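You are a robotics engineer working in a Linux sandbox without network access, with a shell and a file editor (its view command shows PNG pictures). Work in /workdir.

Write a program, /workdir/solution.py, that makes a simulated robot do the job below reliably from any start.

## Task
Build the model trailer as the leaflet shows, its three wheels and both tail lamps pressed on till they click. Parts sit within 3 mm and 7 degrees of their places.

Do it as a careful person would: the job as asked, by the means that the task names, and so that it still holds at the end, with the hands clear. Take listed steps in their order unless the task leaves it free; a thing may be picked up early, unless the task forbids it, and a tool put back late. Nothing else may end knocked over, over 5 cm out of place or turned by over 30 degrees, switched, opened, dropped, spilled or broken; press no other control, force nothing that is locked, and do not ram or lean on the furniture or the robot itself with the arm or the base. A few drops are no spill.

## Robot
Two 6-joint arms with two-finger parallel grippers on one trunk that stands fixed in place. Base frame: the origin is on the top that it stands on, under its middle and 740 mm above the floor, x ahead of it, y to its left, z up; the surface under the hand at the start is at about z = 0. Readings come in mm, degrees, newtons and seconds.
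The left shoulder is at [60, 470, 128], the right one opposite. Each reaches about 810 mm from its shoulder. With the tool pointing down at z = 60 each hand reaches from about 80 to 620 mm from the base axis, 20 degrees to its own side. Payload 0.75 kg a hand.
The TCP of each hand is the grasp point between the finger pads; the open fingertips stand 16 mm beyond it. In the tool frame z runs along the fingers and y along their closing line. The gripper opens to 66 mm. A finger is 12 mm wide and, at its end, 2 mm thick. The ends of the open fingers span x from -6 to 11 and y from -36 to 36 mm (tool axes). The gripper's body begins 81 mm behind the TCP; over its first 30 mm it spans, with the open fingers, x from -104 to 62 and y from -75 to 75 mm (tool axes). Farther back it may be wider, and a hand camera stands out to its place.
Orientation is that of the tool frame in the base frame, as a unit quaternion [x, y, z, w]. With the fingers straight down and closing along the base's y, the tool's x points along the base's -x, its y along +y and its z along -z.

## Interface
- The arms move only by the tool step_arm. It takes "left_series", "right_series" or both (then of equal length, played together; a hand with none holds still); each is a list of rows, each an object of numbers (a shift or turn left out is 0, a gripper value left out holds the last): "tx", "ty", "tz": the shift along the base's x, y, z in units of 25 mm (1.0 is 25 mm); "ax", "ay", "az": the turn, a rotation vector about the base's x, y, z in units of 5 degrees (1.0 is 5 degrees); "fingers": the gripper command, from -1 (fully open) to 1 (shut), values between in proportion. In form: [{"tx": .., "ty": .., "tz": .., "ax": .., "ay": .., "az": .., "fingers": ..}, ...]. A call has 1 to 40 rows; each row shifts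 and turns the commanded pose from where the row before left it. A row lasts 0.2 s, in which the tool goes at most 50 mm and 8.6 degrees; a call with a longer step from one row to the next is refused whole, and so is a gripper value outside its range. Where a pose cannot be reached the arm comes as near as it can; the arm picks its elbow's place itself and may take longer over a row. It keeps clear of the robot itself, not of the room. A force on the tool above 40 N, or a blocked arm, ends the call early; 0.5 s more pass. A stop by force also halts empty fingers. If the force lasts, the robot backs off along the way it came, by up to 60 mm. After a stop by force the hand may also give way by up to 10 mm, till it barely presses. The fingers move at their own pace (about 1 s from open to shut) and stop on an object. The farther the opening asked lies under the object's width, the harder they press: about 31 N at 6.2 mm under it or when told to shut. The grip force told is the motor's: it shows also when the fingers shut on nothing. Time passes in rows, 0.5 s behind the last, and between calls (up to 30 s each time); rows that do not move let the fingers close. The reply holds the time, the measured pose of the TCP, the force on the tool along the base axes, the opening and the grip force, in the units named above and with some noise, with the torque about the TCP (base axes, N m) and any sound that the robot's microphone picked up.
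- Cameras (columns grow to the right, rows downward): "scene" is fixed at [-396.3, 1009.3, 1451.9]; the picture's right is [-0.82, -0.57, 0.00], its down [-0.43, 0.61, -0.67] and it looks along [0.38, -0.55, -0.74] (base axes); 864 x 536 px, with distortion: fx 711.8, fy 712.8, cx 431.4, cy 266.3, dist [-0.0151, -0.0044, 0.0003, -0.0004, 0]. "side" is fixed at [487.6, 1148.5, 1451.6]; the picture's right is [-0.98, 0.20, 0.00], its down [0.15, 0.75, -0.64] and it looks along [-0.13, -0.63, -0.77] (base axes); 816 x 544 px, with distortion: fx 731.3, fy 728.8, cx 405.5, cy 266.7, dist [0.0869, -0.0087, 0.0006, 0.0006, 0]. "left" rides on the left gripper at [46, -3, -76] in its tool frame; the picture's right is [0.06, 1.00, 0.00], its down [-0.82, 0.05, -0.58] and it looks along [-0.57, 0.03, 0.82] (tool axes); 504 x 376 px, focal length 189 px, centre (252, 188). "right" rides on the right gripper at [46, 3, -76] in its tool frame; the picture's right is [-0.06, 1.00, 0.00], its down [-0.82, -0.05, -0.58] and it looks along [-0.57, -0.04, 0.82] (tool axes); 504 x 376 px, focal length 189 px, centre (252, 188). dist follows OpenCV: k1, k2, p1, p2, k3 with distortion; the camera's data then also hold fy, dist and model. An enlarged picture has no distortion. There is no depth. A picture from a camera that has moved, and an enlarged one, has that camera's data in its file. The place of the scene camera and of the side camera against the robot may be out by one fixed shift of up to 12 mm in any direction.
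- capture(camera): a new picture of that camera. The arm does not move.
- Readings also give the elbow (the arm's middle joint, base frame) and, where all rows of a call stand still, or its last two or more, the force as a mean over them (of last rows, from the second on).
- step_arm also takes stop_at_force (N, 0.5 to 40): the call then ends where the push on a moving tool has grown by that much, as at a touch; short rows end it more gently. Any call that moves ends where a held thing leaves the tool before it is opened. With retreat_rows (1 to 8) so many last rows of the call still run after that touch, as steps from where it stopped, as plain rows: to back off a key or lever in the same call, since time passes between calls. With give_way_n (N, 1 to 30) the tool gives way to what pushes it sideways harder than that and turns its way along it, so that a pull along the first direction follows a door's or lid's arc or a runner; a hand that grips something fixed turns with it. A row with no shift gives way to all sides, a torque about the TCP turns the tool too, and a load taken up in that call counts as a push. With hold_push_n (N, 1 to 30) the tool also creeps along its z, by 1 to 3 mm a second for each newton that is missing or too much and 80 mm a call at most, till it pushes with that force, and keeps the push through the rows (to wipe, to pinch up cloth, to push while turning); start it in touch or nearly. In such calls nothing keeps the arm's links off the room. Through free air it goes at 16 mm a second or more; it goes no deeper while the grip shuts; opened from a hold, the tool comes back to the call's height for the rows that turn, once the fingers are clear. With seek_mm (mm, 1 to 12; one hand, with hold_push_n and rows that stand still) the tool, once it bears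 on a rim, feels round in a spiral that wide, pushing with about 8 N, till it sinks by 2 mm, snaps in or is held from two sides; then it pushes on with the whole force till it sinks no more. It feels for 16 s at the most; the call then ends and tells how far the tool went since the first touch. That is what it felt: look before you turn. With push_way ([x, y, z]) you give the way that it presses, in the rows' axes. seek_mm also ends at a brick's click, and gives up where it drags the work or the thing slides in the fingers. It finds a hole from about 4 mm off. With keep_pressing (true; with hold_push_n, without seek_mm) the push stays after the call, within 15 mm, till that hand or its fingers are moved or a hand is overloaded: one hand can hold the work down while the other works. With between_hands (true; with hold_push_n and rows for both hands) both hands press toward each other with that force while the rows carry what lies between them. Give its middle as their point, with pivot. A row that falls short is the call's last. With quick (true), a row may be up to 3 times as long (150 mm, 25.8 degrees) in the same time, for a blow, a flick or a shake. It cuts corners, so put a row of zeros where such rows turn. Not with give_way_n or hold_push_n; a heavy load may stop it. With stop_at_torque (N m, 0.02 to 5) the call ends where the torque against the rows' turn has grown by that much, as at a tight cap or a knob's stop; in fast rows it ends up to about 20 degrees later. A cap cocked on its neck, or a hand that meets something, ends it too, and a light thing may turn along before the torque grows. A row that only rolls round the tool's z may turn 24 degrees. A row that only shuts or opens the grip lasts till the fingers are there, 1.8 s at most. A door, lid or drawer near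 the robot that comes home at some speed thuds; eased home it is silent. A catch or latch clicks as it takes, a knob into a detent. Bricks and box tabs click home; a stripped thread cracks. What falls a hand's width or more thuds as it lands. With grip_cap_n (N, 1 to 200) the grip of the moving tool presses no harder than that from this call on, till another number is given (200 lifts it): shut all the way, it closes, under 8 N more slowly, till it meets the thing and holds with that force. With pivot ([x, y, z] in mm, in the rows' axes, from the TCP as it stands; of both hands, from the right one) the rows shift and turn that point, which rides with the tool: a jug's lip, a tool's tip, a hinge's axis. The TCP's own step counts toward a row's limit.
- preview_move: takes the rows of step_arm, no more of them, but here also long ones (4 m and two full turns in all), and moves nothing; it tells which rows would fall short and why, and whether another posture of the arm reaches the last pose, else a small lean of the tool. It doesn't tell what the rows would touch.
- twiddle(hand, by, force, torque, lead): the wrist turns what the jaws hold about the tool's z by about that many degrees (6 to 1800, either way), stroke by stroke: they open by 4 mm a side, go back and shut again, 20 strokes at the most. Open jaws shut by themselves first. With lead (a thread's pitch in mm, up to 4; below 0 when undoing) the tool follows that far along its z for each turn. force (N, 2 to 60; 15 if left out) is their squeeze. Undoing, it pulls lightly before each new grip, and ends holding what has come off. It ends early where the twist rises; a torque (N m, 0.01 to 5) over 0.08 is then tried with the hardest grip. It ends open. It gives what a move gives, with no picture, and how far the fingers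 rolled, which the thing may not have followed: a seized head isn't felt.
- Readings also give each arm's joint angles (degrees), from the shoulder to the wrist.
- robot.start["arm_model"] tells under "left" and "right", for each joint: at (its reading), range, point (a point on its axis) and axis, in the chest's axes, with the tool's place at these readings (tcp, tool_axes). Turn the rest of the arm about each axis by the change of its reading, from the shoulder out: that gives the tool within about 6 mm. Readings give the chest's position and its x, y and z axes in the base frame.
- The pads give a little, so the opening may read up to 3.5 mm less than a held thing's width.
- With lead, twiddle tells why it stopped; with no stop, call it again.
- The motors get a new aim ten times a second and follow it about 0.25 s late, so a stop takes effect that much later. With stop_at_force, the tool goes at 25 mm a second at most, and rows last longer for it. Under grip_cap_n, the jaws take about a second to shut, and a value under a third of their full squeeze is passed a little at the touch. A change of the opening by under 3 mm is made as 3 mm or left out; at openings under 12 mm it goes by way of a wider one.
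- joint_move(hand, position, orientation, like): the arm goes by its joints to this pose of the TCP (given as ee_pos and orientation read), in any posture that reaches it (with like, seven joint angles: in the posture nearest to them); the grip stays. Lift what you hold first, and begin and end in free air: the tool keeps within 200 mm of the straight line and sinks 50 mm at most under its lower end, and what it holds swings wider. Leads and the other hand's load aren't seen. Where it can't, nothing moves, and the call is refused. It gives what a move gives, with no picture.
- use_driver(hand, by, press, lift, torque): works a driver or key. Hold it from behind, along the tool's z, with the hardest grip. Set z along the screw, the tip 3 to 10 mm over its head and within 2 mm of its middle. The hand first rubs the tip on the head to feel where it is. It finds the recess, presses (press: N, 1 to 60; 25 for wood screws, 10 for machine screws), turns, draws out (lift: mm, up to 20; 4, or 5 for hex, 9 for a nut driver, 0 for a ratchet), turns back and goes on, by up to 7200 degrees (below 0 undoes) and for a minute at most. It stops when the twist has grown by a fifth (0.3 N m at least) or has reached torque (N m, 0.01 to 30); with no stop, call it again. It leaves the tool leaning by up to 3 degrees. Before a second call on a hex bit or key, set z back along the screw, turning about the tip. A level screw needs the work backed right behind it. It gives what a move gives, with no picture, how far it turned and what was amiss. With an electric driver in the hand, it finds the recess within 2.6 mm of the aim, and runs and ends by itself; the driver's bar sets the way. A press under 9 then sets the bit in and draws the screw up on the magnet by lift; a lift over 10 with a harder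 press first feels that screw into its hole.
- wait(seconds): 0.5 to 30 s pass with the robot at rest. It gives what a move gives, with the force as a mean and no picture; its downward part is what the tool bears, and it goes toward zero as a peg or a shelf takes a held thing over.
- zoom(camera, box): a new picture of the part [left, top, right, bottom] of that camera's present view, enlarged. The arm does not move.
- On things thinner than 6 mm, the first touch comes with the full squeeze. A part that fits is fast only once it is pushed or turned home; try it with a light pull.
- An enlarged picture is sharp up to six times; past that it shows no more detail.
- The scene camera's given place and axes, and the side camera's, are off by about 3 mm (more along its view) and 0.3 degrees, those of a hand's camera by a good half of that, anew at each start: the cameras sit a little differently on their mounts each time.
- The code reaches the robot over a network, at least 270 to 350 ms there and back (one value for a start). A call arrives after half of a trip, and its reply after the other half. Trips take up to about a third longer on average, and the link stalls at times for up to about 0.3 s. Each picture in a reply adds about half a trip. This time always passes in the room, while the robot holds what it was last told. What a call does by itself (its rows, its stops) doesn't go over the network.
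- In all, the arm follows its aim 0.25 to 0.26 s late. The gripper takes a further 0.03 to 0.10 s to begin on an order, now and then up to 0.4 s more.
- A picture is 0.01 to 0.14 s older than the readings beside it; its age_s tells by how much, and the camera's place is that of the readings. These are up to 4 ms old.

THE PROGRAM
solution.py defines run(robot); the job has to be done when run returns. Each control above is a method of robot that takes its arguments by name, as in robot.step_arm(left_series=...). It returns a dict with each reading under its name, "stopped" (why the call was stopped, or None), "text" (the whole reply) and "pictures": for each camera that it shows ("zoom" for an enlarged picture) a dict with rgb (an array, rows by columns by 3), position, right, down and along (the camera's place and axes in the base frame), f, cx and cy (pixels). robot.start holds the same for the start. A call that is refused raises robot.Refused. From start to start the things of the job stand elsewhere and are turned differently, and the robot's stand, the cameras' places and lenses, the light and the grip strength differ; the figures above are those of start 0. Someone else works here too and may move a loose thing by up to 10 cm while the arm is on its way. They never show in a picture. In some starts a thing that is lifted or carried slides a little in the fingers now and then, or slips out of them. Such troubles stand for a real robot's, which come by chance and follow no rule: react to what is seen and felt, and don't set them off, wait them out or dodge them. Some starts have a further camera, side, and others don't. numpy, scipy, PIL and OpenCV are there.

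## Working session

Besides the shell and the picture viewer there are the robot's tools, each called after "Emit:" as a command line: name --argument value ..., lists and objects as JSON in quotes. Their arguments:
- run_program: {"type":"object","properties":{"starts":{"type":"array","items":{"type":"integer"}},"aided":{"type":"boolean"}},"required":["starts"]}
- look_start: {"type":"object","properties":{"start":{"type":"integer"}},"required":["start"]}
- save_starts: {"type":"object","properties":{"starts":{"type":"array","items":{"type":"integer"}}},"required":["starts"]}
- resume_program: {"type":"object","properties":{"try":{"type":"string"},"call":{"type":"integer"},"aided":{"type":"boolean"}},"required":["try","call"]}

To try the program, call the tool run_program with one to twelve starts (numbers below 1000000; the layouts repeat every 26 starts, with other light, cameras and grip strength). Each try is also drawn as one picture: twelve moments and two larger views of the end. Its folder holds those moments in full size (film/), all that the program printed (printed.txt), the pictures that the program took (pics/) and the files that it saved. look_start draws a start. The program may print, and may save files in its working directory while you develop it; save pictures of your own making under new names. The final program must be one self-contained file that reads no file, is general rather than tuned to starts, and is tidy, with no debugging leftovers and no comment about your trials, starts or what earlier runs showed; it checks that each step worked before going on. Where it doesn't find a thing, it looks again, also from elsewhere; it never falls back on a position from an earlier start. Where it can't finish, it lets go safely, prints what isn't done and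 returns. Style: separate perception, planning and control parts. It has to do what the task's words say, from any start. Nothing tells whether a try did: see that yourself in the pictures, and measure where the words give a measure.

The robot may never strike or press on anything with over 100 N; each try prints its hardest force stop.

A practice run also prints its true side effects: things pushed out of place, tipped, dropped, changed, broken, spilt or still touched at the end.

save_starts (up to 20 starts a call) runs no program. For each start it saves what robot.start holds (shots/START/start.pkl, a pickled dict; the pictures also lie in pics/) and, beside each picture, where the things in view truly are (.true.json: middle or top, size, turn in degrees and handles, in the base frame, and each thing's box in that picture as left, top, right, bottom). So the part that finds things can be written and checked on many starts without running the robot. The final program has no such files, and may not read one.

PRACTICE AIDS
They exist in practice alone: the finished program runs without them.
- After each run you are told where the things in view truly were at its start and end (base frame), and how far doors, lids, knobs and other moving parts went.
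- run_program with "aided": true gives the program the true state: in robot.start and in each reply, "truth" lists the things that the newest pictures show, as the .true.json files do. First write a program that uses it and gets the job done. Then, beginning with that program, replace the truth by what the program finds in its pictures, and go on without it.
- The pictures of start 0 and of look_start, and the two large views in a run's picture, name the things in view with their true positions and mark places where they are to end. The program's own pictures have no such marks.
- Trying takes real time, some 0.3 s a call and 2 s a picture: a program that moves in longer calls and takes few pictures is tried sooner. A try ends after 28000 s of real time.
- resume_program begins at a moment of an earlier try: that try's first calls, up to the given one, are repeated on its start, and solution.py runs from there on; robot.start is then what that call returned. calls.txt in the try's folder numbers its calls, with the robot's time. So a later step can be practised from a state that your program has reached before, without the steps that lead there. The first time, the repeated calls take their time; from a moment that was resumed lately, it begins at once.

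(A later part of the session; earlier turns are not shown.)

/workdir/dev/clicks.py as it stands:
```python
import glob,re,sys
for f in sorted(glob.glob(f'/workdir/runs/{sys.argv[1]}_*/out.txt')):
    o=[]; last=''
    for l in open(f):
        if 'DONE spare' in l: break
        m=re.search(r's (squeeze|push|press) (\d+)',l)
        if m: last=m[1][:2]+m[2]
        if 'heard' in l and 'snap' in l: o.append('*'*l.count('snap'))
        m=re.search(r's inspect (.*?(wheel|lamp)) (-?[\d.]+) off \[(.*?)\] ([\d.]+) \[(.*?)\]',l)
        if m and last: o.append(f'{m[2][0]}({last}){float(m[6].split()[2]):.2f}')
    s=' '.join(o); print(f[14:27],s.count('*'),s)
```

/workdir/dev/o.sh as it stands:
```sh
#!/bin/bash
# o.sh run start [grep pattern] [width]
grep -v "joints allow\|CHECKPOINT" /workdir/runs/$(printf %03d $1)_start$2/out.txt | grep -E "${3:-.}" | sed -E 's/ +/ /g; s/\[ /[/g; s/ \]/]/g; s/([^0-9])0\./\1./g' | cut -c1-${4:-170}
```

Emit:
run_program --starts '[142,156,157,158,160,161,162,163,166,167,168,169]'

```text
start 142: the program ran to its end; ended at 1571 s after 1055 calls; force stops 0; side effects: none; picture: runs/030_start142/film.png
truly, at the start (base frame, mm): trailer chassis middle [341.0, -18.0, 46.0], turned 172.0 degrees; trailer mudguard middle [350.0, 322.0, 15.0], turned -90.0 degrees; long side board middle [420.0, 300.0, 22.0], turned -90.0 degrees; short end board middle [420.0, 174.0, 22.0], turned -90.0 degrees; jerry can middle [291.0, -276.0, 26.0], turned -89.0 degrees; trailer mudguard middle [191.0, 167.0, 12.0], turned 163.0 degrees; long side board middle [480.0, 300.0, 22.0], turned -90.0 degrees; short end board middle [480.0, 174.0, 22.0], turned -90.0 degrees; jerry can middle [191.0, -302.0, 20.0], turned -172.0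 degrees; model gas bottle middle [292.0, -378.0, 25.0], turned -89.0 degrees; model tool chest middle [356.0, -305.0, 18.0], turned -89.0 degrees; roof rack middle [467.0, -374.0, 21.0], turned -89.0 degrees; roof tent case middle [358.0, -425.0, 16.0], turned -89.0 degrees; trailer wheel middle [285.0, 343.0, 32.0], turned -90.0 degrees; trailer wheel middle [285.0, 258.0, 32.0], turned -90.0 degrees; trailer wheel middle [285.0, 173.0, 32.0], turned -90.0 degrees
truly, at the end (base frame, mm): trailer chassis middle [297.0, 12.0, 46.0], turned 179.0 degrees; trailer mudguard middle [231.0, -50.0, 53.0], turned -1.0 degrees; long side board middle [240.0, 56.0, 62.0], turned -1.0 degrees; short end board middle [315.0, 12.0, 62.0], turned -91.0 degrees; jerry can middle [339.0, 43.0, 66.0], turned 0.0 degrees; trailer mudguard middle [233.0, 78.0, 53.0], turned 179.0 degrees; long side board middle [239.0, -30.0, 62.0], turned -1.0 degrees; short end board middle [165.0, 14.0, 62.0], turned -91.0 degrees; jerry can middle [339.0, -18.0, 66.0], turned 180.0 degrees; model gas bottle middle [339.0, 13.0, 65.0], turned -44.0 degrees; model tool chest middle [240.0, 13.0, 58.0], turned -1.0 degrees; roof rack middle [240.0, 13.0, 85.0], turned -1.0 degrees; roof tent case middle [240.0, 13.0, 96.0], turned 179.0 degrees; trailer wheel middle [233.0, 72.0, 27.0], turned 179.0 degrees; trailer wheel middle [384.0, 11.0, 51.0], turned -50.0 degrees; trailer wheel middle [231.0, -46.0, 27.0], turned -1.0 degrees
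The trailer is built.

start 156: the program ran to its end; ended at 1688 s after 1093 calls; force stops 0; side effects: none; picture: runs/030_start156/film.png
truly, at the start (base frame, mm): trailer chassis middle [226.0, -16.0, 46.0], turned 41.0 degrees; trailer mudguard middle [472.0, 371.0, 13.0], turned 97.0 degrees; long side board middle [370.0, 350.0, 22.0], turned -90.0 degrees; short end board middle [370.0, 224.0, 22.0], turned -90.0 degrees; jerry can middle [250.0, -220.0, 26.0], turned -125.0 degrees; trailer mudguard middle [157.0, 301.0, 13.0], turned 22.0 degrees; long side board middle [430.0, 350.0, 22.0], turned -90.0 degrees; short end board middle [430.0, 224.0, 22.0], turned -90.0 degrees; jerry can middle [172.0, -206.0, 20.0], turned -178.0 degrees; model gas bottle middle [143.0, -262.0, 19.0], turned 160.0 degrees; model tool chest middle [299.0, -262.0, 18.0], turned -87.0 degrees; roof rack middle [413.0, -326.0, 21.0], turned -87.0 degrees; roof tent case middle [306.0, -382.0, 16.0], turned -87.0 degrees; trailer wheel middle [235.0, 393.0, 32.0], turned -90.0 degrees; trailer wheel middle [235.0, 308.0, 32.0], turned -90.0 degrees; trailer wheel middle [235.0, 223.0, 32.0], turned -90.0 degrees
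truly, at the end (base frame, mm): trailer chassis middle [291.0, 28.0, 46.0], turned 180.0 degrees; trailer mudguard middle [227.0, -36.0, 53.0], turned 0.0 degrees; long side board middle [234.0, 71.0, 62.0], turned 0.0 degrees; short end board middle [310.0, 27.0, 62.0], turned -90.0 degrees; jerry can middle [333.0, 58.0, 66.0], turned -180.0 degrees; trailer mudguard middle [227.0, 92.0, 53.0], turned 0.0 degrees; long side board middle [234.0, -15.0, 62.0], turned 0.0 degrees; short end board middle [160.0, 28.0, 62.0], turned -90.0 degrees; jerry can middle [334.0, -3.0, 66.0], turned -1.0 degrees; model gas bottle middle [333.0, 27.0, 65.0], turned 159.0 degrees; model tool chest middle [235.0, 27.0, 58.0], turned 0.0 degrees; roof rack middle [234.0, 27.0, 85.0], turned 0.0 degrees; roof tent case middle [234.0, 27.0, 96.0], turned 180.0 degrees; trailer wheel middle [378.0, 28.0, 51.0], turned -5.0 degrees; trailer wheel middle [226.0, -31.0, 27.0], turned 0.0 degrees; trailer wheel middle [227.0, 87.0, 27.0], turned 180.0 degrees
Trying again: the right jerry can has slid in the fingers.
Trying again: the jerry can lies otherwise than it seemed.
The trailer is built.

start 157: the program ran to its end; ended at 1625 s after 1069 calls; force stops 0; side effects: none; picture: runs/030_start157/film.png
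truly, at the start (base frame, mm): trailer chassis middle [249.0, -19.0, 46.0], turned 26.0 degrees; trailer mudguard middle [460.0, 433.0, 13.0], turned -93.0 degrees; long side board middle [370.0, 350.0, 22.0], turned -90.0 degrees; short end board middle [370.0, 224.0, 22.0], turned -90.0 degrees; jerry can middle [239.0, -230.0, 26.0], turned -93.0 degrees; trailer mudguard middle [145.0, 342.0, 9.0], turned -100.0 degrees; long side board middle [430.0, 350.0, 22.0], turned -90.0 degrees; short end board middle [430.0, 224.0, 22.0], turned -90.0 degrees; jerry can middle [166.0, -214.0, 20.0], turned -110.0 degrees; model gas bottle middle [145.0, -304.0, 19.0], turned 40.0 degrees; model tool chest middle [302.0, -264.0, 18.0], turned -93.0 degrees; roof rack middle [408.0, -340.0, 21.0], turned -93.0 degrees; roof tent case middle [295.0, -383.0, 16.0], turned -93.0 degrees; trailer wheel middle [235.0, 393.0, 32.0], turned -90.0 degrees; trailer wheel middle [235.0, 308.0, 32.0], turned -90.0 degrees; trailer wheel middle [235.0, 223.0, 32.0], turned -90.0 degrees
truly, at the end (base frame, mm): trailer chassis middle [303.0, 24.0, 46.0], turned 180.0 degrees; trailer mudguard middle [238.0, 88.0, 53.0], turned 180.0 degrees; long side board middle [246.0, 67.0, 62.0], turned 0.0 degrees; short end board middle [321.0, 23.0, 62.0], turned -90.0 degrees; jerry can middle [344.0, 54.0, 66.0], turned 1.0 degrees; trailer mudguard middle [238.0, -40.0, 53.0], turned 180.0 degrees; long side board middle [246.0, -19.0, 62.0], turned 0.0 degrees; short end board middle [170.0, 24.0, 62.0], turned -90.0 degrees; jerry can middle [345.0, -6.0, 66.0], turned -180.0 degrees; model gas bottle middle [345.0, 24.0, 65.0], turned -51.0 degrees; model tool chest middle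 [246.0, 23.0, 58.0], turned 0.0 degrees; roof rack middle [245.0, 23.0, 85.0], turned 0.0 degrees; roof tent case middle [245.0, 23.0, 96.0], turned 180.0 degrees; trailer wheel middle [390.0, 24.0, 51.0], turned 83.0 degrees; trailer wheel middle [237.0, -35.0, 27.0], turned 0.0 degrees; trailer wheel middle [238.0, 83.0, 27.0], turned 180.0 degrees
Trying again: the robot stopped: stopped in row 7 (right hand): the held thing left the tool; the commanded pose is now the measured one.
The trailer is built.

start 158: the program ran to its end; ended at 1608 s after 1025 calls; force stops 0; side effects: none; picture: runs/030_start158/film.png
truly, at the start (base frame, mm): trailer chassis middle [312.0, -24.0, 46.0], turned 87.0 degrees; trailer mudguard middle [300.0, 372.0, 15.0], turned -90.0 degrees; long side board middle [370.0, 350.0, 22.0], turned -90.0 degrees; short end board middle [370.0, 224.0, 22.0], turned -90.0 degrees; jerry can middle [234.0, -231.0, 26.0], turned -95.0 degrees; trailer mudguard middle [300.0, 248.0, 15.0], turned -90.0 degrees; long side board middle [430.0, 350.0, 22.0], turned -90.0 degrees; short end board middle [430.0, 224.0, 22.0], turned -90.0 degrees; jerry can middle [143.0, -239.0, 20.0], turned 151.0 degrees; model gas bottle middle [226.0, -333.0, 25.0], turned -95.0 degrees; model tool chest middle [297.0, -266.0, 18.0], turned -95.0 degrees; roof rack middle [400.0, -346.0, 21.0], turned -95.0 degrees; roof tent case middle [286.0, -386.0, 16.0], turned -95.0 degrees; trailer wheel middle [235.0, 393.0, 32.0], turned -90.0 degrees; trailer wheel middle [235.0, 308.0, 32.0], turned -90.0 degrees; trailer wheel middle [235.0, 223.0, 32.0], turned -90.0 degrees
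truly, at the end (base frame, mm): trailer chassis middle [296.0, 25.0, 46.0], turned 178.0 degrees; trailer mudguard middle [230.0, -37.0, 53.0], turned -2.0 degrees; long side board middle [240.0, 70.0, 62.0], turned -2.0 degrees; short end board middle [315.0, 24.0, 62.0], turned -92.0 degrees; jerry can middle [339.0, 54.0, 66.0], turned -1.0 degrees; trailer mudguard middle [234.0, 90.0, 53.0], turned -2.0 degrees; long side board middle [239.0, -17.0, 62.0], turned -2.0 degrees; short end board middle [165.0, 29.0, 62.0], turned -91.0 degrees; jerry can middle [337.0, -7.0, 66.0], turned -1.0 degrees; model gas bottle middle [338.0, 24.0, 65.0], turned -64.0 degrees; model tool chest middle [240.0, 26.0, 58.0], turned -1.0 degrees; roof rack middle [239.0, 26.0, 85.0], turned -2.0 degrees; roof tent case middle [239.0, 26.0, 96.0], turned 178.0 degrees; trailer wheel middle [383.0, 22.0, 51.0], turned -6.0 degrees; trailer wheel middle [233.0, 86.0, 27.0], turned 178.0 degrees; tail lamp middle [152.0, 65.0, 53.0], turned -1.0 degrees
The trailer is built.

start 160: the program ran to its end; ended at 1689 s after 1049 calls; force stops 0; side effects: none; picture: runs/030_start160/film.png
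truly, at the start (base frame, mm): trailer chassis middle [339.0, 1.0, 46.0], turned -91.0 degrees; trailer mudguard middle [300.0, 372.0, 15.0], turned -90.0 degrees; long side board middle [370.0, 350.0, 22.0], turned -90.0 degrees; short end board middle [370.0, 224.0, 22.0], turned -90.0 degrees; jerry can middle [220.0, -230.0, 26.0], turned -90.0 degrees; trailer mudguard middle [153.0, 237.0, 13.0], turned -33.0 degrees; long side board middle [430.0, 350.0, 22.0], turned -90.0 degrees; short end board middle [430.0, 224.0, 22.0], turned -90.0 degrees; jerry can middle [167.0, -208.0, 20.0], turned 121.0 degrees; model gas bottle middle [220.0, -332.0, 25.0], turned -90.0 degrees; model tool chest middle [285.0, -260.0, 18.0], turned -90.0 degrees; roof rack middle [395.0, -330.0, 21.0], turned -90.0 degrees; roof tent case middle [285.0, -380.0, 16.0], turned -90.0 degrees; trailer wheel middle [235.0, 393.0, 32.0], turned -90.0 degrees; trailer wheel middle [235.0, 308.0, 32.0], turned -90.0 degrees; trailer wheel middle [235.0, 223.0, 32.0], turned -90.0 degrees
truly, at the end (base frame, mm): trailer chassis middle [299.0, 16.0, 46.0], turned 179.0 degrees; trailer mudguard middle [233.0, -48.0, 53.0], turned -1.0 degrees; long side board middle [242.0, 60.0, 62.0], turned -1.0 degrees; short end board middle [317.0, 16.0, 62.0], turned -91.0 degrees; jerry can middle [340.0, -15.0, 66.0], turned 179.0 degrees; trailer mudguard middle [235.0, 81.0, 53.0], turned -1.0 degrees; long side board middle [241.0, -26.0, 62.0], turned -1.0 degrees; short end board middle [167.0, 17.0, 62.0], turned -91.0 degrees; jerry can middle [341.0, 46.0, 66.0], turned -180.0 degrees; model gas bottle middle [340.0, 16.0, 65.0], turned -61.0 degrees; model tool chest middle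 [242.0, 16.0, 58.0], turned -1.0 degrees; roof rack middle [242.0, 16.0, 85.0], turned -1.0 degrees; roof tent case middle [242.0, 16.0, 96.0], turned 180.0 degrees; trailer wheel middle [386.0, 15.0, 51.0], turned 119.0 degrees; trailer wheel middle [233.0, -42.0, 27.0], turned -1.0 degrees; trailer wheel middle [234.0, 76.0, 27.0], turned 179.0 degrees
Trying again: the robot stopped: stopped in row 8 (right hand): the held thing left the tool; the commanded pose is now the measured one.
The trailer is built.

start 161: the program ran to its end; ended at 1695 s after 1026 calls; force stops 0; side effects: none; picture: runs/030_start161/film.png
truly, at the start (base frame, mm): trailer chassis middle [243.0, 23.0, 46.0], turned 22.0 degrees; trailer mudguard middle [300.0, 372.0, 15.0], turned -90.0 degrees; long side board middle [370.0, 350.0, 22.0], turned -90.0 degrees; short end board middle [370.0, 224.0, 22.0], turned -90.0 degrees; jerry can middle [142.0, -215.0, 20.0], turned -74.0 degrees; trailer mudguard middle [150.0, 263.0, 12.0], turned -10.0 degrees; long side board middle [430.0, 350.0, 22.0], turned -90.0 degrees; short end board middle [430.0, 224.0, 22.0], turned -90.0 degrees; jerry can middle [230.0, -271.0, 26.0], turned -93.0 degrees; model gas bottle middle [227.0, -323.0, 25.0], turned -93.0 degrees; model tool chest middle [296.0, -255.0, 18.0], turned -93.0 degrees; roof rack middle [402.0, -331.0, 21.0], turned -93.0 degrees; roof tent case middle [289.0, -375.0, 16.0], turned -93.0 degrees; trailer wheel middle [235.0, 393.0, 32.0], turned -90.0 degrees; trailer wheel middle [235.0, 308.0, 32.0], turned -90.0 degrees; trailer wheel middle [235.0, 223.0, 32.0], turned -90.0 degrees
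truly, at the end (base frame, mm): trailer chassis middle [298.0, 24.0, 46.0], turned 180.0 degrees; trailer mudguard middle [234.0, 89.0, 53.0], turned 0.0 degrees; long side board middle [242.0, 67.0, 62.0], turned 0.0 degrees; short end board middle [317.0, 24.0, 62.0], turned -90.0 degrees; jerry can middle [341.0, 55.0, 66.0], turned 0.0 degrees; trailer mudguard middle [233.0, -40.0, 53.0], turned 0.0 degrees; long side board middle [241.0, -18.0, 62.0], turned 0.0 degrees; short end board middle [167.0, 25.0, 62.0], turned -90.0 degrees; jerry can middle [340.0, -6.0, 66.0], turned 180.0 degrees; model gas bottle middle [340.0, 24.0, 65.0], turned -92.0 degrees; model tool chest middle [242.0, 24.0, 58.0], turned 0.0 degrees; roof rack middle [241.0, 24.0, 85.0], turned 0.0 degrees; roof tent case middle [241.0, 24.0, 96.0], turned 179.0 degrees; trailer wheel middle [385.0, 24.0, 51.0], turned 128.0 degrees; trailer wheel middle [233.0, -34.0, 27.0], turned 0.0 degrees; trailer wheel middle [234.0, 84.0, 27.0], turned 180.0 degrees
Trying again: the gas bottle is not where it was seen.
The trailer is built.

start 162: the program ran to its end; ended at 1656 s after 1011 calls; force stops 0; side effects: none; picture: runs/030_start162/film.png
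truly, at the start (base frame, mm): trailer chassis middle [298.0, -15.0, 46.0], turned -162.0 degrees; trailer mudguard middle [300.0, 372.0, 15.0], turned -90.0 degrees; long side board middle [370.0, 350.0, 22.0], turned -90.0 degrees; short end board middle [370.0, 224.0, 22.0], turned -90.0 degrees; jerry can middle [220.0, -230.0, 26.0], turned -90.0 degrees; trailer mudguard middle [162.0, 350.0, 9.0], turned -88.0 degrees; long side board middle [430.0, 350.0, 22.0], turned -90.0 degrees; short end board middle [430.0, 224.0, 22.0], turned -90.0 degrees; jerry can middle [162.0, -206.0, 20.0], turned -149.0 degrees; model gas bottle middle [220.0, -332.0, 25.0], turned -90.0 degrees; model tool chest middle [285.0, -260.0, 18.0], turned -90.0 degrees; roof rack middle [395.0, -330.0, 21.0], turned -90.0 degrees; roof tent case middle [285.0, -380.0, 16.0], turned -90.0 degrees; trailer wheel middle [236.0, 393.0, 32.0], turned -90.0 degrees; trailer wheel middle [236.0, 308.0, 32.0], turned -90.0 degrees; trailer wheel middle [236.0, 223.0, 32.0], turned -90.0 degrees
truly, at the end (base frame, mm): trailer chassis middle [309.0, 30.0, 46.0], turned -178.0 degrees; trailer mudguard middle [243.0, 92.0, 53.0], turned 1.0 degrees; long side board middle [252.0, 71.0, 62.0], turned 2.0 degrees; short end board middle [328.0, 30.0, 62.0], turned -89.0 degrees; jerry can middle [352.0, 0.0, 66.0], turned -178.0 degrees; trailer mudguard middle [246.0, -36.0, 53.0], turned -179.0 degrees; long side board middle [253.0, -15.0, 62.0], turned 2.0 degrees; short end board middle [177.0, 27.0, 62.0], turned -88.0 degrees; jerry can middle [350.0, 61.0, 66.0], turned -178.0 degrees; model gas bottle middle [351.0, 31.0, 65.0], turned -74.0 degrees; model tool chest middle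 [253.0, 28.0, 58.0], turned 2.0 degrees; roof rack middle [252.0, 28.0, 85.0], turned 2.0 degrees; roof tent case middle [252.0, 27.0, 96.0], turned -179.0 degrees; trailer wheel middle [396.0, 32.0, 51.0], turned 131.0 degrees; trailer wheel middle [246.0, -31.0, 27.0], turned 2.0 degrees; trailer wheel middle [243.0, 87.0, 27.0], turned -178.0 degrees
The trailer is built.

start 163: the program ran to its end; ended at 1563 s after 1031 calls; force stops 0; side effects: none; picture: runs/030_start163/film.png
truly, at the start (base frame, mm): trailer chassis middle [296.0, 33.0, 46.0], turned -160.0 degrees; trailer mudguard middle [300.0, 372.0, 15.0], turned -90.0 degrees; long side board middle [370.0, 350.0, 22.0], turned -90.0 degrees; short end board middle [370.0, 224.0, 22.0], turned -90.0 degrees; jerry can middle [220.0, -230.0, 26.0], turned -90.0 degrees; trailer mudguard middle [171.0, 301.0, 12.0], turned -93.0 degrees; long side board middle [430.0, 350.0, 22.0], turned -90.0 degrees; short end board middle [430.0, 224.0, 22.0], turned -90.0 degrees; jerry can middle [143.0, -232.0, 20.0], turned 18.0 degrees; model gas bottle middle [220.0, -332.0, 25.0], turned -90.0 degrees; model tool chest middle [285.0, -260.0, 18.0], turned -90.0 degrees; roof rack middle [395.0, -330.0, 21.0], turned -90.0 degrees; roof tent case middle [285.0, -380.0, 16.0], turned -90.0 degrees; trailer wheel middle [235.0, 393.0, 32.0], turned -90.0 degrees; trailer wheel middle [235.0, 308.0, 32.0], turned -90.0 degrees; trailer wheel middle [235.0, 223.0, 32.0], turned -90.0 degrees
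truly, at the end (base frame, mm): trailer chassis middle [303.0, 24.0, 46.0], turned -180.0 degrees; trailer mudguard middle [238.0, 87.0, 53.0], turned 1.0 degrees; long side board middle [246.0, 67.0, 62.0], turned 0.0 degrees; short end board middle [321.0, 24.0, 62.0], turned -89.0 degrees; jerry can middle [345.0, 54.0, 66.0], turned 1.0 degrees; trailer mudguard middle [239.0, -41.0, 53.0], turned 0.0 degrees; long side board middle [246.0, -20.0, 62.0], turned 0.0 degrees; short end board middle [171.0, 23.0, 62.0], turned -89.0 degrees; jerry can middle [345.0, -7.0, 66.0], turned 1.0 degrees; model gas bottle middle [345.0, 23.0, 65.0], turned -74.0 degrees; model tool chest middle [246.0, 23.0, 58.0], turned 0.0 degrees; roof rack middle [246.0, 23.0, 85.0], turned 0.0 degrees; roof tent case middle [246.0, 22.0, 96.0], turned -180.0 degrees; trailer wheel middle [390.0, 24.0, 51.0], turned 120.0 degrees; trailer wheel middle [239.0, -36.0, 27.0], turned 0.0 degrees; trailer wheel middle [238.0, 82.0, 27.0], turned -180.0 degrees
The trailer is built.

start 166: the program ran to its end; ended at 1555 s after 983 calls; force stops 0; side effects: none; picture: runs/030_start166/film.png
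truly, at the start (base frame, mm): trailer chassis middle [310.0, -23.0, 46.0], turned 151.0 degrees; trailer mudguard middle [300.0, 372.0, 15.0], turned -90.0 degrees; long side board middle [370.0, 350.0, 22.0], turned -90.0 degrees; short end board middle [370.0, 224.0, 22.0], turned -90.0 degrees; jerry can middle [210.0, -240.0, 26.0], turned -84.0 degrees; trailer mudguard middle [157.0, 232.0, 13.0], turned 154.0 degrees; long side board middle [430.0, 350.0, 22.0], turned -90.0 degrees; short end board middle [430.0, 224.0, 22.0], turned -90.0 degrees; jerry can middle [215.0, -289.0, 26.0], turned -84.0 degrees; model gas bottle middle [143.0, -320.0, 19.0], turned 44.0 degrees; model tool chest middle [278.0, -263.0, 18.0], turned -84.0 degrees; roof rack middle [394.0, -322.0, 21.0], turned -84.0 degrees; roof tent case middle [290.0, -382.0, 16.0], turned -84.0 degrees; trailer wheel middle [235.0, 393.0, 32.0], turned -90.0 degrees; trailer wheel middle [235.0, 308.0, 32.0], turned -90.0 degrees; trailer wheel middle [235.0, 223.0, 32.0], turned -90.0 degrees
truly, at the end (base frame, mm): trailer chassis middle [301.0, 14.0, 46.0], turned 179.0 degrees; trailer mudguard middle [235.0, -49.0, 53.0], turned -2.0 degrees; long side board middle [245.0, 58.0, 62.0], turned -1.0 degrees; short end board middle [319.0, 13.0, 62.0], turned -91.0 degrees; jerry can middle [344.0, 43.0, 66.0], turned 0.0 degrees; trailer mudguard middle [238.0, 79.0, 53.0], turned 179.0 degrees; long side board middle [243.0, -28.0, 62.0], turned -1.0 degrees; short end board middle [169.0, 17.0, 62.0], turned -91.0 degrees; jerry can middle [343.0, -18.0, 66.0], turned 179.0 degrees; model gas bottle middle [343.0, 12.0, 65.0], turned -46.0 degrees; model tool chest middle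 [244.0, 15.0, 58.0], turned -1.0 degrees; roof rack middle [244.0, 14.0, 85.0], turned -1.0 degrees; roof tent case middle [243.0, 14.0, 96.0], turned 179.0 degrees; trailer wheel middle [388.0, 12.0, 51.0], turned 73.0 degrees; trailer wheel middle [235.0, -44.0, 27.0], turned -1.0 degrees; trailer wheel middle [238.0, 74.0, 27.0], turned 179.0 degrees
The trailer is built.

start 167: the program ran to its end; ended at 3799 s after 1706 calls; force stops 0; side effects: none; picture: runs/030_start167/film.png
truly, at the start (base frame, mm): trailer chassis middle [337.0, -55.0, 46.0], turned 125.0 degrees; trailer mudguard middle [350.0, 322.0, 15.0], turned -90.0 degrees; long side board middle [420.0, 300.0, 22.0], turned -90.0 degrees; short end board middle [420.0, 174.0, 22.0], turned -90.0 degrees; jerry can middle [195.0, -347.0, 20.0], turned -178.0 degrees; trailer mudguard middle [186.0, 242.0, 9.0], turned 157.0 degrees; long side board middle [480.0, 300.0, 22.0], turned -90.0 degrees; short end board middle [480.0, 174.0, 22.0], turned -90.0 degrees; jerry can middle [272.0, -331.0, 26.0], turned -91.0 degrees; model gas bottle middle [271.0, -383.0, 25.0], turned -91.0 degrees; model tool chest middle [338.0, -312.0, 18.0], turned -91.0 degrees; roof rack middle [446.0, -384.0, 21.0], turned -91.0 degrees; roof tent case middle [336.0, -432.0, 16.0], turned -91.0 degrees; trailer wheel middle [285.0, 343.0, 32.0], turned -90.0 degrees; trailer wheel middle [285.0, 258.0, 32.0], turned -90.0 degrees; trailer wheel middle [285.0, 173.0, 32.0], turned -90.0 degrees
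truly, at the end (base frame, mm): trailer chassis middle [298.0, 78.0, 47.0], turned -179.0 degrees; trailer mudguard middle [232.0, 141.0, 57.0], turned 1.0 degrees; long side board middle [420.0, 300.0, 22.0], turned -90.0 degrees; short end board middle [420.0, 174.0, 22.0], turned -90.0 degrees; jerry can middle [340.0, 48.0, 66.0], turned -178.0 degrees; trailer mudguard middle [233.0, 14.0, 52.0], turned -179.0 degrees; long side board middle [480.0, 300.0, 22.0], turned -90.0 degrees; short end board middle [480.0, 174.0, 22.0], turned -90.0 degrees; jerry can middle [339.0, 108.0, 68.0], turned 1.0 degrees; model gas bottle middle [340.0, 78.0, 67.0], turned -31.0 degrees; model tool chest middle [240.0, 77.0, 60.0], turned 1.0 degrees; roof rack middle [446.0, -384.0, 21.0], turned -91.0 degrees; roof tent case middle [336.0, -432.0, 16.0], turned -91.0 degrees; trailer wheel middle [233.0, 19.0, 26.0], turned 1.0 degrees; trailer wheel middle [299.0, 104.0, 71.0], turned -111.0 degrees; trailer wheel middle [232.0, 137.0, 31.0], turned -179.0 degrees
Trying again: the robot stopped: stopped in row 21 (left hand): the held thing left the tool; the commanded pose is now the measured one.
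Trying again: the mudguard is not where it was seen.
Trying again: the wheel lies otherwise than it seemed.
Trying again: no grasp takes the spare wheel to its place.
Trying again: the wheel is not where it was seen.
Trying again: no wheel was found.
Trying again: the wheel is not where it was seen.
Trying again: the wheel is not where it was seen.
Trying again: the wheel is not where it was seen.
Giving up: the wheel is not where it was seen.
Not done: spare wheel, left side board, right side board, front end board, rear end board, roof rack, tent case.

start 168: the program ran to its end; ended at 1739 s after 1122 calls; force stops 0; side effects: none; picture: runs/030_start168/film.png
truly, at the start (base frame, mm): trailer chassis middle [341.0, -18.0, 46.0], turned 172.0 degrees; trailer mudguard middle [350.0, 322.0, 15.0], turned -90.0 degrees; long side board middle [420.0, 300.0, 22.0], turned -90.0 degrees; short end board middle [420.0, 174.0, 22.0], turned -90.0 degrees; jerry can middle [291.0, -276.0, 26.0], turned -89.0 degrees; trailer mudguard middle [191.0, 167.0, 12.0], turned 163.0 degrees; long side board middle [480.0, 300.0, 22.0], turned -90.0 degrees; short end board middle [480.0, 174.0, 22.0], turned -90.0 degrees; jerry can middle [191.0, -302.0, 20.0], turned -172.0 degrees; model gas bottle middle [292.0, -378.0, 25.0], turned -89.0 degrees; model tool chest middle [356.0, -305.0, 18.0], turned -89.0 degrees; roof rack middle [467.0, -374.0, 21.0], turned -89.0 degrees; roof tent case middle [358.0, -425.0, 16.0], turned -89.0 degrees; trailer wheel middle [285.0, 343.0, 32.0], turned -90.0 degrees; trailer wheel middle [285.0, 258.0, 32.0], turned -90.0 degrees; trailer wheel middle [285.0, 173.0, 32.0], turned -90.0 degrees
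truly, at the end (base frame, mm): trailer chassis middle [295.0, 13.0, 46.0], turned 180.0 degrees; trailer mudguard middle [230.0, -51.0, 53.0], turned 0.0 degrees; long side board middle [239.0, 56.0, 62.0], turned 0.0 degrees; short end board middle [314.0, 12.0, 62.0], turned -90.0 degrees; jerry can middle [337.0, 43.0, 66.0], turned 1.0 degrees; trailer mudguard middle [231.0, 77.0, 53.0], turned 180.0 degrees; long side board middle [238.0, -30.0, 62.0], turned 0.0 degrees; short end board middle [163.0, 13.0, 62.0], turned -90.0 degrees; jerry can middle [337.0, -18.0, 66.0], turned -180.0 degrees; model gas bottle middle [338.0, 13.0, 65.0], turned -44.0 degrees; model tool chest middle [238.0, 12.0, 58.0], turned 0.0 degrees; roof rack middle [238.0, 12.0, 85.0], turned 0.0 degrees; roof tent case middle [239.0, 12.0, 96.0], turned 180.0 degrees; trailer wheel middle [230.0, 72.0, 27.0], turned 180.0 degrees; trailer wheel middle [382.0, 12.0, 51.0], turned -50.0 degrees; trailer wheel middle [230.0, -46.0, 27.0], turned 0.0 degrees
The trailer is built.

start 169: the program ran to its end; ended at 1664 s after 1021 calls; force stops 0; side effects: none; picture: runs/030_start169/film.png
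truly, at the start (base frame, mm): trailer chassis middle [264.0, -43.0, 46.0], turned 27.0 degrees; trailer mudguard middle [350.0, 322.0, 15.0], turned -90.0 degrees; long side board middle [420.0, 300.0, 22.0], turned -90.0 degrees; short end board middle [420.0, 174.0, 22.0], turned -90.0 degrees; jerry can middle [276.0, -260.0, 26.0], turned 160.0 degrees; trailer mudguard middle [350.0, 198.0, 15.0], turned -90.0 degrees; long side board middle [480.0, 300.0, 22.0], turned -90.0 degrees; short end board middle [480.0, 174.0, 22.0], turned -90.0 degrees; jerry can middle [197.0, -265.0, 20.0], turned -28.0 degrees; model gas bottle middle [272.0, -384.0, 25.0], turned -86.0 degrees; model tool chest middle [331.0, -308.0, 18.0], turned -86.0 degrees; roof rack middle [446.0, -370.0, 21.0], turned -86.0 degrees; roof tent case middle [340.0, -427.0, 16.0], turned -86.0 degrees; trailer wheel middle [285.0, 343.0, 32.0], turned -90.0 degrees; trailer wheel middle [285.0, 258.0, 32.0], turned -90.0 degrees; trailer wheel middle [285.0, 173.0, 32.0], turned -90.0 degrees
truly, at the end (base frame, mm): trailer chassis middle [302.0, 19.0, 46.0], turned 179.0 degrees; trailer mudguard middle [237.0, -44.0, 53.0], turned -1.0 degrees; long side board middle [245.0, 63.0, 62.0], turned -1.0 degrees; short end board middle [320.0, 19.0, 62.0], turned -90.0 degrees; jerry can middle [344.0, 49.0, 66.0], turned 180.0 degrees; trailer mudguard middle [238.0, 84.0, 53.0], turned -1.0 degrees; long side board middle [244.0, -23.0, 62.0], turned -1.0 degrees; short end board middle [170.0, 21.0, 62.0], turned -91.0 degrees; jerry can middle [344.0, -11.0, 66.0], turned 0.0 degrees; model gas bottle middle [344.0, 19.0, 65.0], turned -41.0 degrees; model tool chest middle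 [245.0, 20.0, 58.0], turned -1.0 degrees; roof rack middle [245.0, 19.0, 85.0], turned -1.0 degrees; roof tent case middle [245.0, 19.0, 96.0], turned 179.0 degrees; trailer wheel middle [238.0, 79.0, 27.0], turned 179.0 degrees; trailer wheel middle [389.0, 18.0, 51.0], turned -50.0 degrees; tail lamp middle [156.0, -15.0, 53.0], turned -1.0 degrees
The trailer is built.
```

```bash
cd /workdir; python dev/clicks.py 030 | tail -14; dev/o.sh 30 167 "TROUBLE|missing|=== plan|bring|fallen|refit wheel|found wheel|DONE|carried|TEXT" 170 | head -120
```

```text
030_start142/ 5 * * w(sq29)0.29 w(sq29)0.41 * l(pu18)0.08 * l(pu26)0.09 * w(pu26)0.49
030_start156/ 5 ** w(sq25)0.33 w(sq25)0.42 * l(pu18)0.05 * l(pu18)0.11 * w(pu26)0.44
030_start157/ 5 ** w(sq25)0.33 w(sq25)0.43 * l(pu18)0.11 * l(pu18)0.02 * w(pu26)0.38
030_start158/ 5 * * w(sq25)0.31 w(sq25)0.38 * l(pu26)0.15 * l(pu18)0.12 * w(pu26)0.46
030_start160/ 5 ** w(sq25)0.32 w(sq25)0.42 * l(pu26)0.04 * l(pu18)0.10 * w(pu26)0.22
030_start161/ 5 * * w(sq25)0.33 w(sq25)0.42 * l(pu18)0.22 * l(pu18)0.10 * w(pu26)0.13
030_start162/ 5 * * w(sq25)0.37 w(sq25)0.34 * l(pu26)0.09 * l(pu18)0.06 * w(pu26)0.33
030_start163/ 5 * * w(sq25)0.34 w(sq25)0.38 * l(pu26)0.15 * l(pu26)0.05 * w(pu26)0.44
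030_start166/ 5 * * w(sq29)0.32 w(sq29)0.35 * l(pu18)0.09 * l(pu18)0.05 * w(pu26)0.34
030_start167/ 4 ** w(sq25)0.33 w(sq25)0.39 * l(pu18)0.18 * l(pu18)0.09
030_start168/ 5 * * w(sq25)0.36 w(sq25)0.36 * l(pu26)0.11 * l(pu26)0.14 * w(pu26)0.49
030_start169/ 5 * * w(sq25)0.33 w(sq25)0.37 * l(pu26)0.19 * l(pu26)0.06 * w(pu26)0.50
#67 133s found wheel 1.01 [289.7 340.36 32.2] [1. . .] [ov33]
#68 133s found wheel 1.02 [289.19 255.17 32.15] [1. -. .] [ov34]
#69 133s found wheel .98 [288.55 170.09 31.99] [1. . .] [ov35]
#98 183s missing {}
#98 183s bring right 51 [. . -1.] 13 [245. 22. 10.] 180.00
#108 209s carried 50.70 [-5.2 -13.2 -3.3]
#113 217s === plan wheel left wheel left 36.31 20 [-1. . .] [-66. 20. 97. 3. 65. 111.]
#116 231s refit wheel .90 [.09 -.18 .68 . .08 -.48] bottom 6.66 [ov62]
#119 235s refit wheel .86 [.1 .07 .56 . .06 .29] bottom 7.21 [ov63]
#158 294s === plan wheel right wheel left 36.61 20 [-1. . .] [-71. 46. 52. 3. 84. -74.]
#161 307s refit wheel 1.02 [.21 .07 1.2 . .55 -.26] bottom 7.26 [ov71]
#164 311s refit wheel .83 [-.41 .12 .43 -. -.56 .17] bottom 7.77 [ov72]
#170 330s TEXT stopped in row 21 (left hand): the held thing left the tool; the commanded pose is now the measured one 
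#171 331s TROUBLE the robot stopped: stopped in row 21 (left hand): the held thing left the tool; the commanded pose is now the measured one 
#186 355s fallen wheel 0 .00 [246.45 18.41 15.] [.9 . .43] [ov77]
#187 355s fallen wheel False .40 [296.82 75.02 48.11] [.93 -.36 -.08] [ov78]
#188 355s fallen wheel False .48 [250.51 -23.41 133.64] [.82 -.33 .47] [ov79]
#197 395s fallen wheel 0 .00 [247.18 3.54 15.] [.94 .34 .] [ov85]
#198 395s fallen wheel False .45 [265.63 91.53 62.59] [.92 .35 .2] [ov86]
#199 395s fallen wheel 0 .00 [247.72 5.09 15.] [.94 -.34 .] [ov87]
#206 438s fallen wheel 0 .00 [251.9 32.85 15.] [.31 -.64 .7] [ov91]
#207 438s fallen wheel False .32 [246.14 -1.9 106.28] [-.12 -.49 -.87] [ov92]
#208 438s fallen wheel False .33 [254.57 -20.74 18.73] [.82 -.1 -.57] [ov93]
#215 479s fallen wheel 0 .00 [253.33 -3.09 15.] [.7 . .72] [ov97]
#216 479s fallen wheel False .40 [233.34 95.73 99.65] [.85 .33 -.41] [ov98]
#217 479s fallen wheel 0 .00 [252.69 3.5 15.] [.7 . .72] [ov99]
#304 664s missing ['wheel']
#320 683s found wheel 1.00 [289.83 340.6 32.16] [1. . .] [ov173]
#407 829s missing ['wheel']
#407 829s === plan wheel right wheel left 36.53 20 [-1. . .] [-71. 46. 52. 3. 84. -74.]
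#409 838s refit wheel .96 [.33 -.57 .7 -. -.11 .41] bottom 6.85 [ov241]
#412 842s refit wheel .87 [-.04 .08 .6 . .02 -.37] bottom 7.45 [ov242]
#469 929s TEXT None heard: snap, snap
#484 943s DONE left wheel True wall 1444 cpu 279 pics 309
#492 952s === plan mudguard left mudguard left 38.33 24 [. . -1.] [-65. 20. 95. 3. 68. -68.]
#495 964s TROUBLE the mudguard is not where it was seen 
#509 990s === plan mudguard left mudguard left 38.23 24 [. . -1.] [-65. 20. 94. 3. 68. -68.]
#556 1058s === plan mudguard right mudguard left 37.90 24 [. . -1.] [-71. 44. 53. 3. 85. -74.]
#609 1133s DONE left mudguard True wall 1647 cpu 289 pics 377
#617 1142s === plan tail lamp left tail lamp right 37.52 18 [-.13 . -.99] [83. 39. 62. -6. 78. -96.]
#650 1203s TEXT None heard: snap
#663 1214s === plan tail lamp None right 38.12 18 [-.26 . -.97] [69. 23. 101. 4. 71. 7.]
#678 1266s === plan tail lamp right tail lamp right 37.40 18 [-.26 . -.97] [84. 24. 88. -15. 67. 91.]
#717 1328s TEXT None heard: snap
#730 1340s DONE left tail lamp True wall 1921 cpu 307 pics 443
#730 1340s === plan tool chest tool chest right 38.78 44 [. . -1.] [69. 38. 63. 2. 79. -21.]
#791 1421s DONE tool chest True wall 2025 cpu 312 pics 482
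#791 1421s === plan jerry can left jerry can right 36.75 14 [. .26 -.97] [58. 42. 54. 10. 71. -33.]
#847 1509s === plan jerry can right jerry can right 38.61 29 [. . -1.] [57. 41. 56. 2. 83. 57.]
#899 1584s === plan gas bottle gas bottle right 38.43 20 [.13 . -.99] [59. 41. 57. 4. 75. -16.]
#952 1664s DONE left jerry can True wall 2306 cpu 336 pics 579
#1035 1811s missing ['wheel']
#1106 1922s found wheel .82 [233.66 -65.42 33.7] [.56 .25 -.79] [ov462]
#1106 1922s === plan wheel None right 36.32 20 [-1. . .] [55. 10. 112. 2. 58. -6.]
#1109 1964s refit wheel .87 [1.85 30. -9.35 -80.14 154.16 -45.41] bottom -1.00 [ov464]
#1109 1964s TROUBLE the wheel lies otherwise than it seemed 
#1120 1986s bring right 51 [. . -1.] 10 [245. -88. 68.] 180.00
#1129 2013s carried 50.70 [5.6 13.7 -3.3]
#1134 2026s TROUBLE no grasp takes the spare wheel to its place 
#1142 2066s bring right 51 [. . -1.] 11 [245. 22. 10.] 180.00
#1151 2085s carried 50.70 [-5.6 -17.2 -5.4]
#1164 2095s fallen wheel False .28 [225.64 -56.89 125.56] [.77 -.64 .02] [ov476]
#1165 2095s fallen wheel False .19 [171.49 -35.36 15.48] [.9 .35 -.27] [ov477]
#1166 2095s fallen wheel False .27 [227.84 -57.9 126.2] [1. . .02] [ov478]
#1172 2142s fallen wheel False .02 [166.45 -25.59 14.21] [.07 . 1.] [ov481]
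#1173 2142s fallen wheel False .32 [254.75 61.53 99.49] [.77 .62 .15] [ov482]
#1174 2142s fallen wheel False .25 [222.08 -12.92 131.35] [.93 .02 .37] [ov483]
#1181 2183s fallen wheel False .37 [228.8 -48.04 118.] [.73 -.04 -.68] [ov487]
#1182 2183s fallen wheel True 1.20 [235.4 -41.51 24.54] [1. .02 .01] [ov488]
#1182 2183s bring left 51 [. . -1.] 6 [245. 72. 68.] -180.00
#1192 2236s carried 50.70 [4.5 -13. -4.4]
#1197 2249s === plan wheel None right 39.46 52.40 [1. . -.] [70. 11. 115. 2. 54. 9.]
#1200 2269s refit wheel .01 [.3 .79 . . -. -.1] bottom -1.49 [ov491]
#1200 2269s TROUBLE the wheel is not where it was seen 
#1211 2292s bring left 51 [. . -1.] 6 [245. 22. 10.] -180.00
#1220 2310s carried 50.70 [-3.7 12.6 -4.7]
#1234 2326s fallen wheel False .38 [232.92 -51.37 118.75] [.76 -.64 .06] [ov500]
#1235 2326s fallen wheel False .19 [169.19 -27.02 15.72] [.89 -.35 -.3] [ov501]
#1236 2326s fallen wheel False .31 [227.66 -51.08 116.16] [.77 -.64 .05] [ov502]
#1244 2369s fallen wheel False .01 [165. -19.61 13.83] [-. . -1.] [ov507]
#1245 2369s fallen wheel False .33 [251.17 76.69 55.48] [.76 -.64 .1] [ov508]
#1246 2369s fallen wheel False .29 [217.23 -10.87 118.41] [.95 .04 .3] [ov509]
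#1254 2415s fallen wheel 0 .00 [254.33 52.99 15.] [.67 .34 .67] [ov514]
#1255 2415s fallen wheel False .22 [288.91 12.69 63.15] [-.71 .02 -.7] [ov515]
#1256 2415s fallen wheel False .54 [236.52 -45.77 29.78] [.99 .01 .14] [ov516]
#1262 2456s fallen wheel False .01 [170.74 -35.56 12.89] [.7 -. .71] [ov519]
#1263 2456s fallen wheel False .34 [224.3 95.48 104.45] [.87 -.35 -.35] [ov520]
#1264 2456s fallen wheel False .50 [222.56 19.02 70.83] [.94 .04 .33] [ov521]
#1347 2628s missing ['wheel']
#1429 2771s missing ['wheel']
#1429 2771s TROUBLE no wheel was found 
#1446 2796s fallen wheel False .32 [242.43 -50.76 114.81] [.94 -.35 -.01] [ov644]
#1447 2796s fallen wheel False .19 [167.64 -27.88 15.27] [.9 .34 -.28] [ov645]
#1448 2796s fallen wheel False .26 [222.07 -51.59 122.9] [.77 -.64 .02] [ov646]
#1456 2854s fallen wheel False .15 [194.14 -18.83 51.87] [.76 -.64 -.07] [ov651]
#1457 2854s fallen wheel False .49 [190.64 38.46 128.09] [.76 -.65 -.05] [ov652]
#1458 2854s fallen wheel False .23 [225.62 -14.16 104.68] [.98 .02 .19] [ov653]
#1465 2905s fallen wheel False .30 [288.6 -7.55 59.72] [.89 -.36 .28] [ov657]
#1466 2905s fallen wheel True 1.19 [233.62 -37.09 24.79] [.94 .34 .01] [ov658]
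#1466 2905s bring left 51 [. . -1.] 5 [245. 72. 68.] 180.00
#1476 2962s carried 50.70 [4.6 -12.9 -3.3]
#1481 2975s === plan wheel None right 39.42 52.40 [1. . -.] [70. 11. 115. 2. 54. 9.]
#1484 3000s refit wheel .13 [-1.46 14.61 1.18 -110.91 26.62 -14.68] bottom 6.01 [ov661]
#1484 3000s TROUBLE the wheel is not where it was seen 
#1495 3023s bring left 51 [. . -1.] 6 [245. 22. 10.] -180.00
#1505 3046s carried 50.70 [-3.6 12.5 -4.5]
#1519 3062s fallen wheel False .26 [228.18 -41.02 121.18] [.94 -.34 -.01] [ov670]
#1520 3062s fallen wheel False .28 [232.8 -52.46 121.27] [.94 .34 .] [ov671]
#1521 3062s fallen wheel False .22 [220.35 -40.64 105.4] [1. . .03] [ov672]
#1528 3113s fallen wheel False .22 [282.92 -29.34 11.57] [.9 .32 .28] [ov676]
#1529 3113s fallen wheel False .10 [159.81 -31.67 15.14] [.88 -.32 -.34] [ov677]
#1530 3113s fallen wheel False .13 [227.44 -35.69 63.79] [1. . .01] [ov678]
#1537 3152s fallen wheel 0 .00 [247.8 30.29 15.] [.67 -.34 .67] [ov682]
#1538 3152s fallen wheel False .65 [309.19 57.77 37.88] [-.44 -.18 .88] [ov683]
#1539 3152s fallen wheel True .92 [232.32 -50.26 26.79] [.94 .34 -.02] [ov684]
#1539 3152s bring left 51 [. . -1.] 5 [245. 72. 68.] 180.00
#1549 3218s carried 50.70 [5.1 -12. -4.5]
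#1554 3231s === plan wheel None left 39.46 52.40 [1. . -.] [-65. -2. 133. 3. 51. -9.]
#1556 3246s refit wheel .02 [1.51 -.89 -.69 1.2 5.02 -1.44] bottom -.00 [ov687]
#1556 3246s TROUBLE the wheel is not where it was seen 
```

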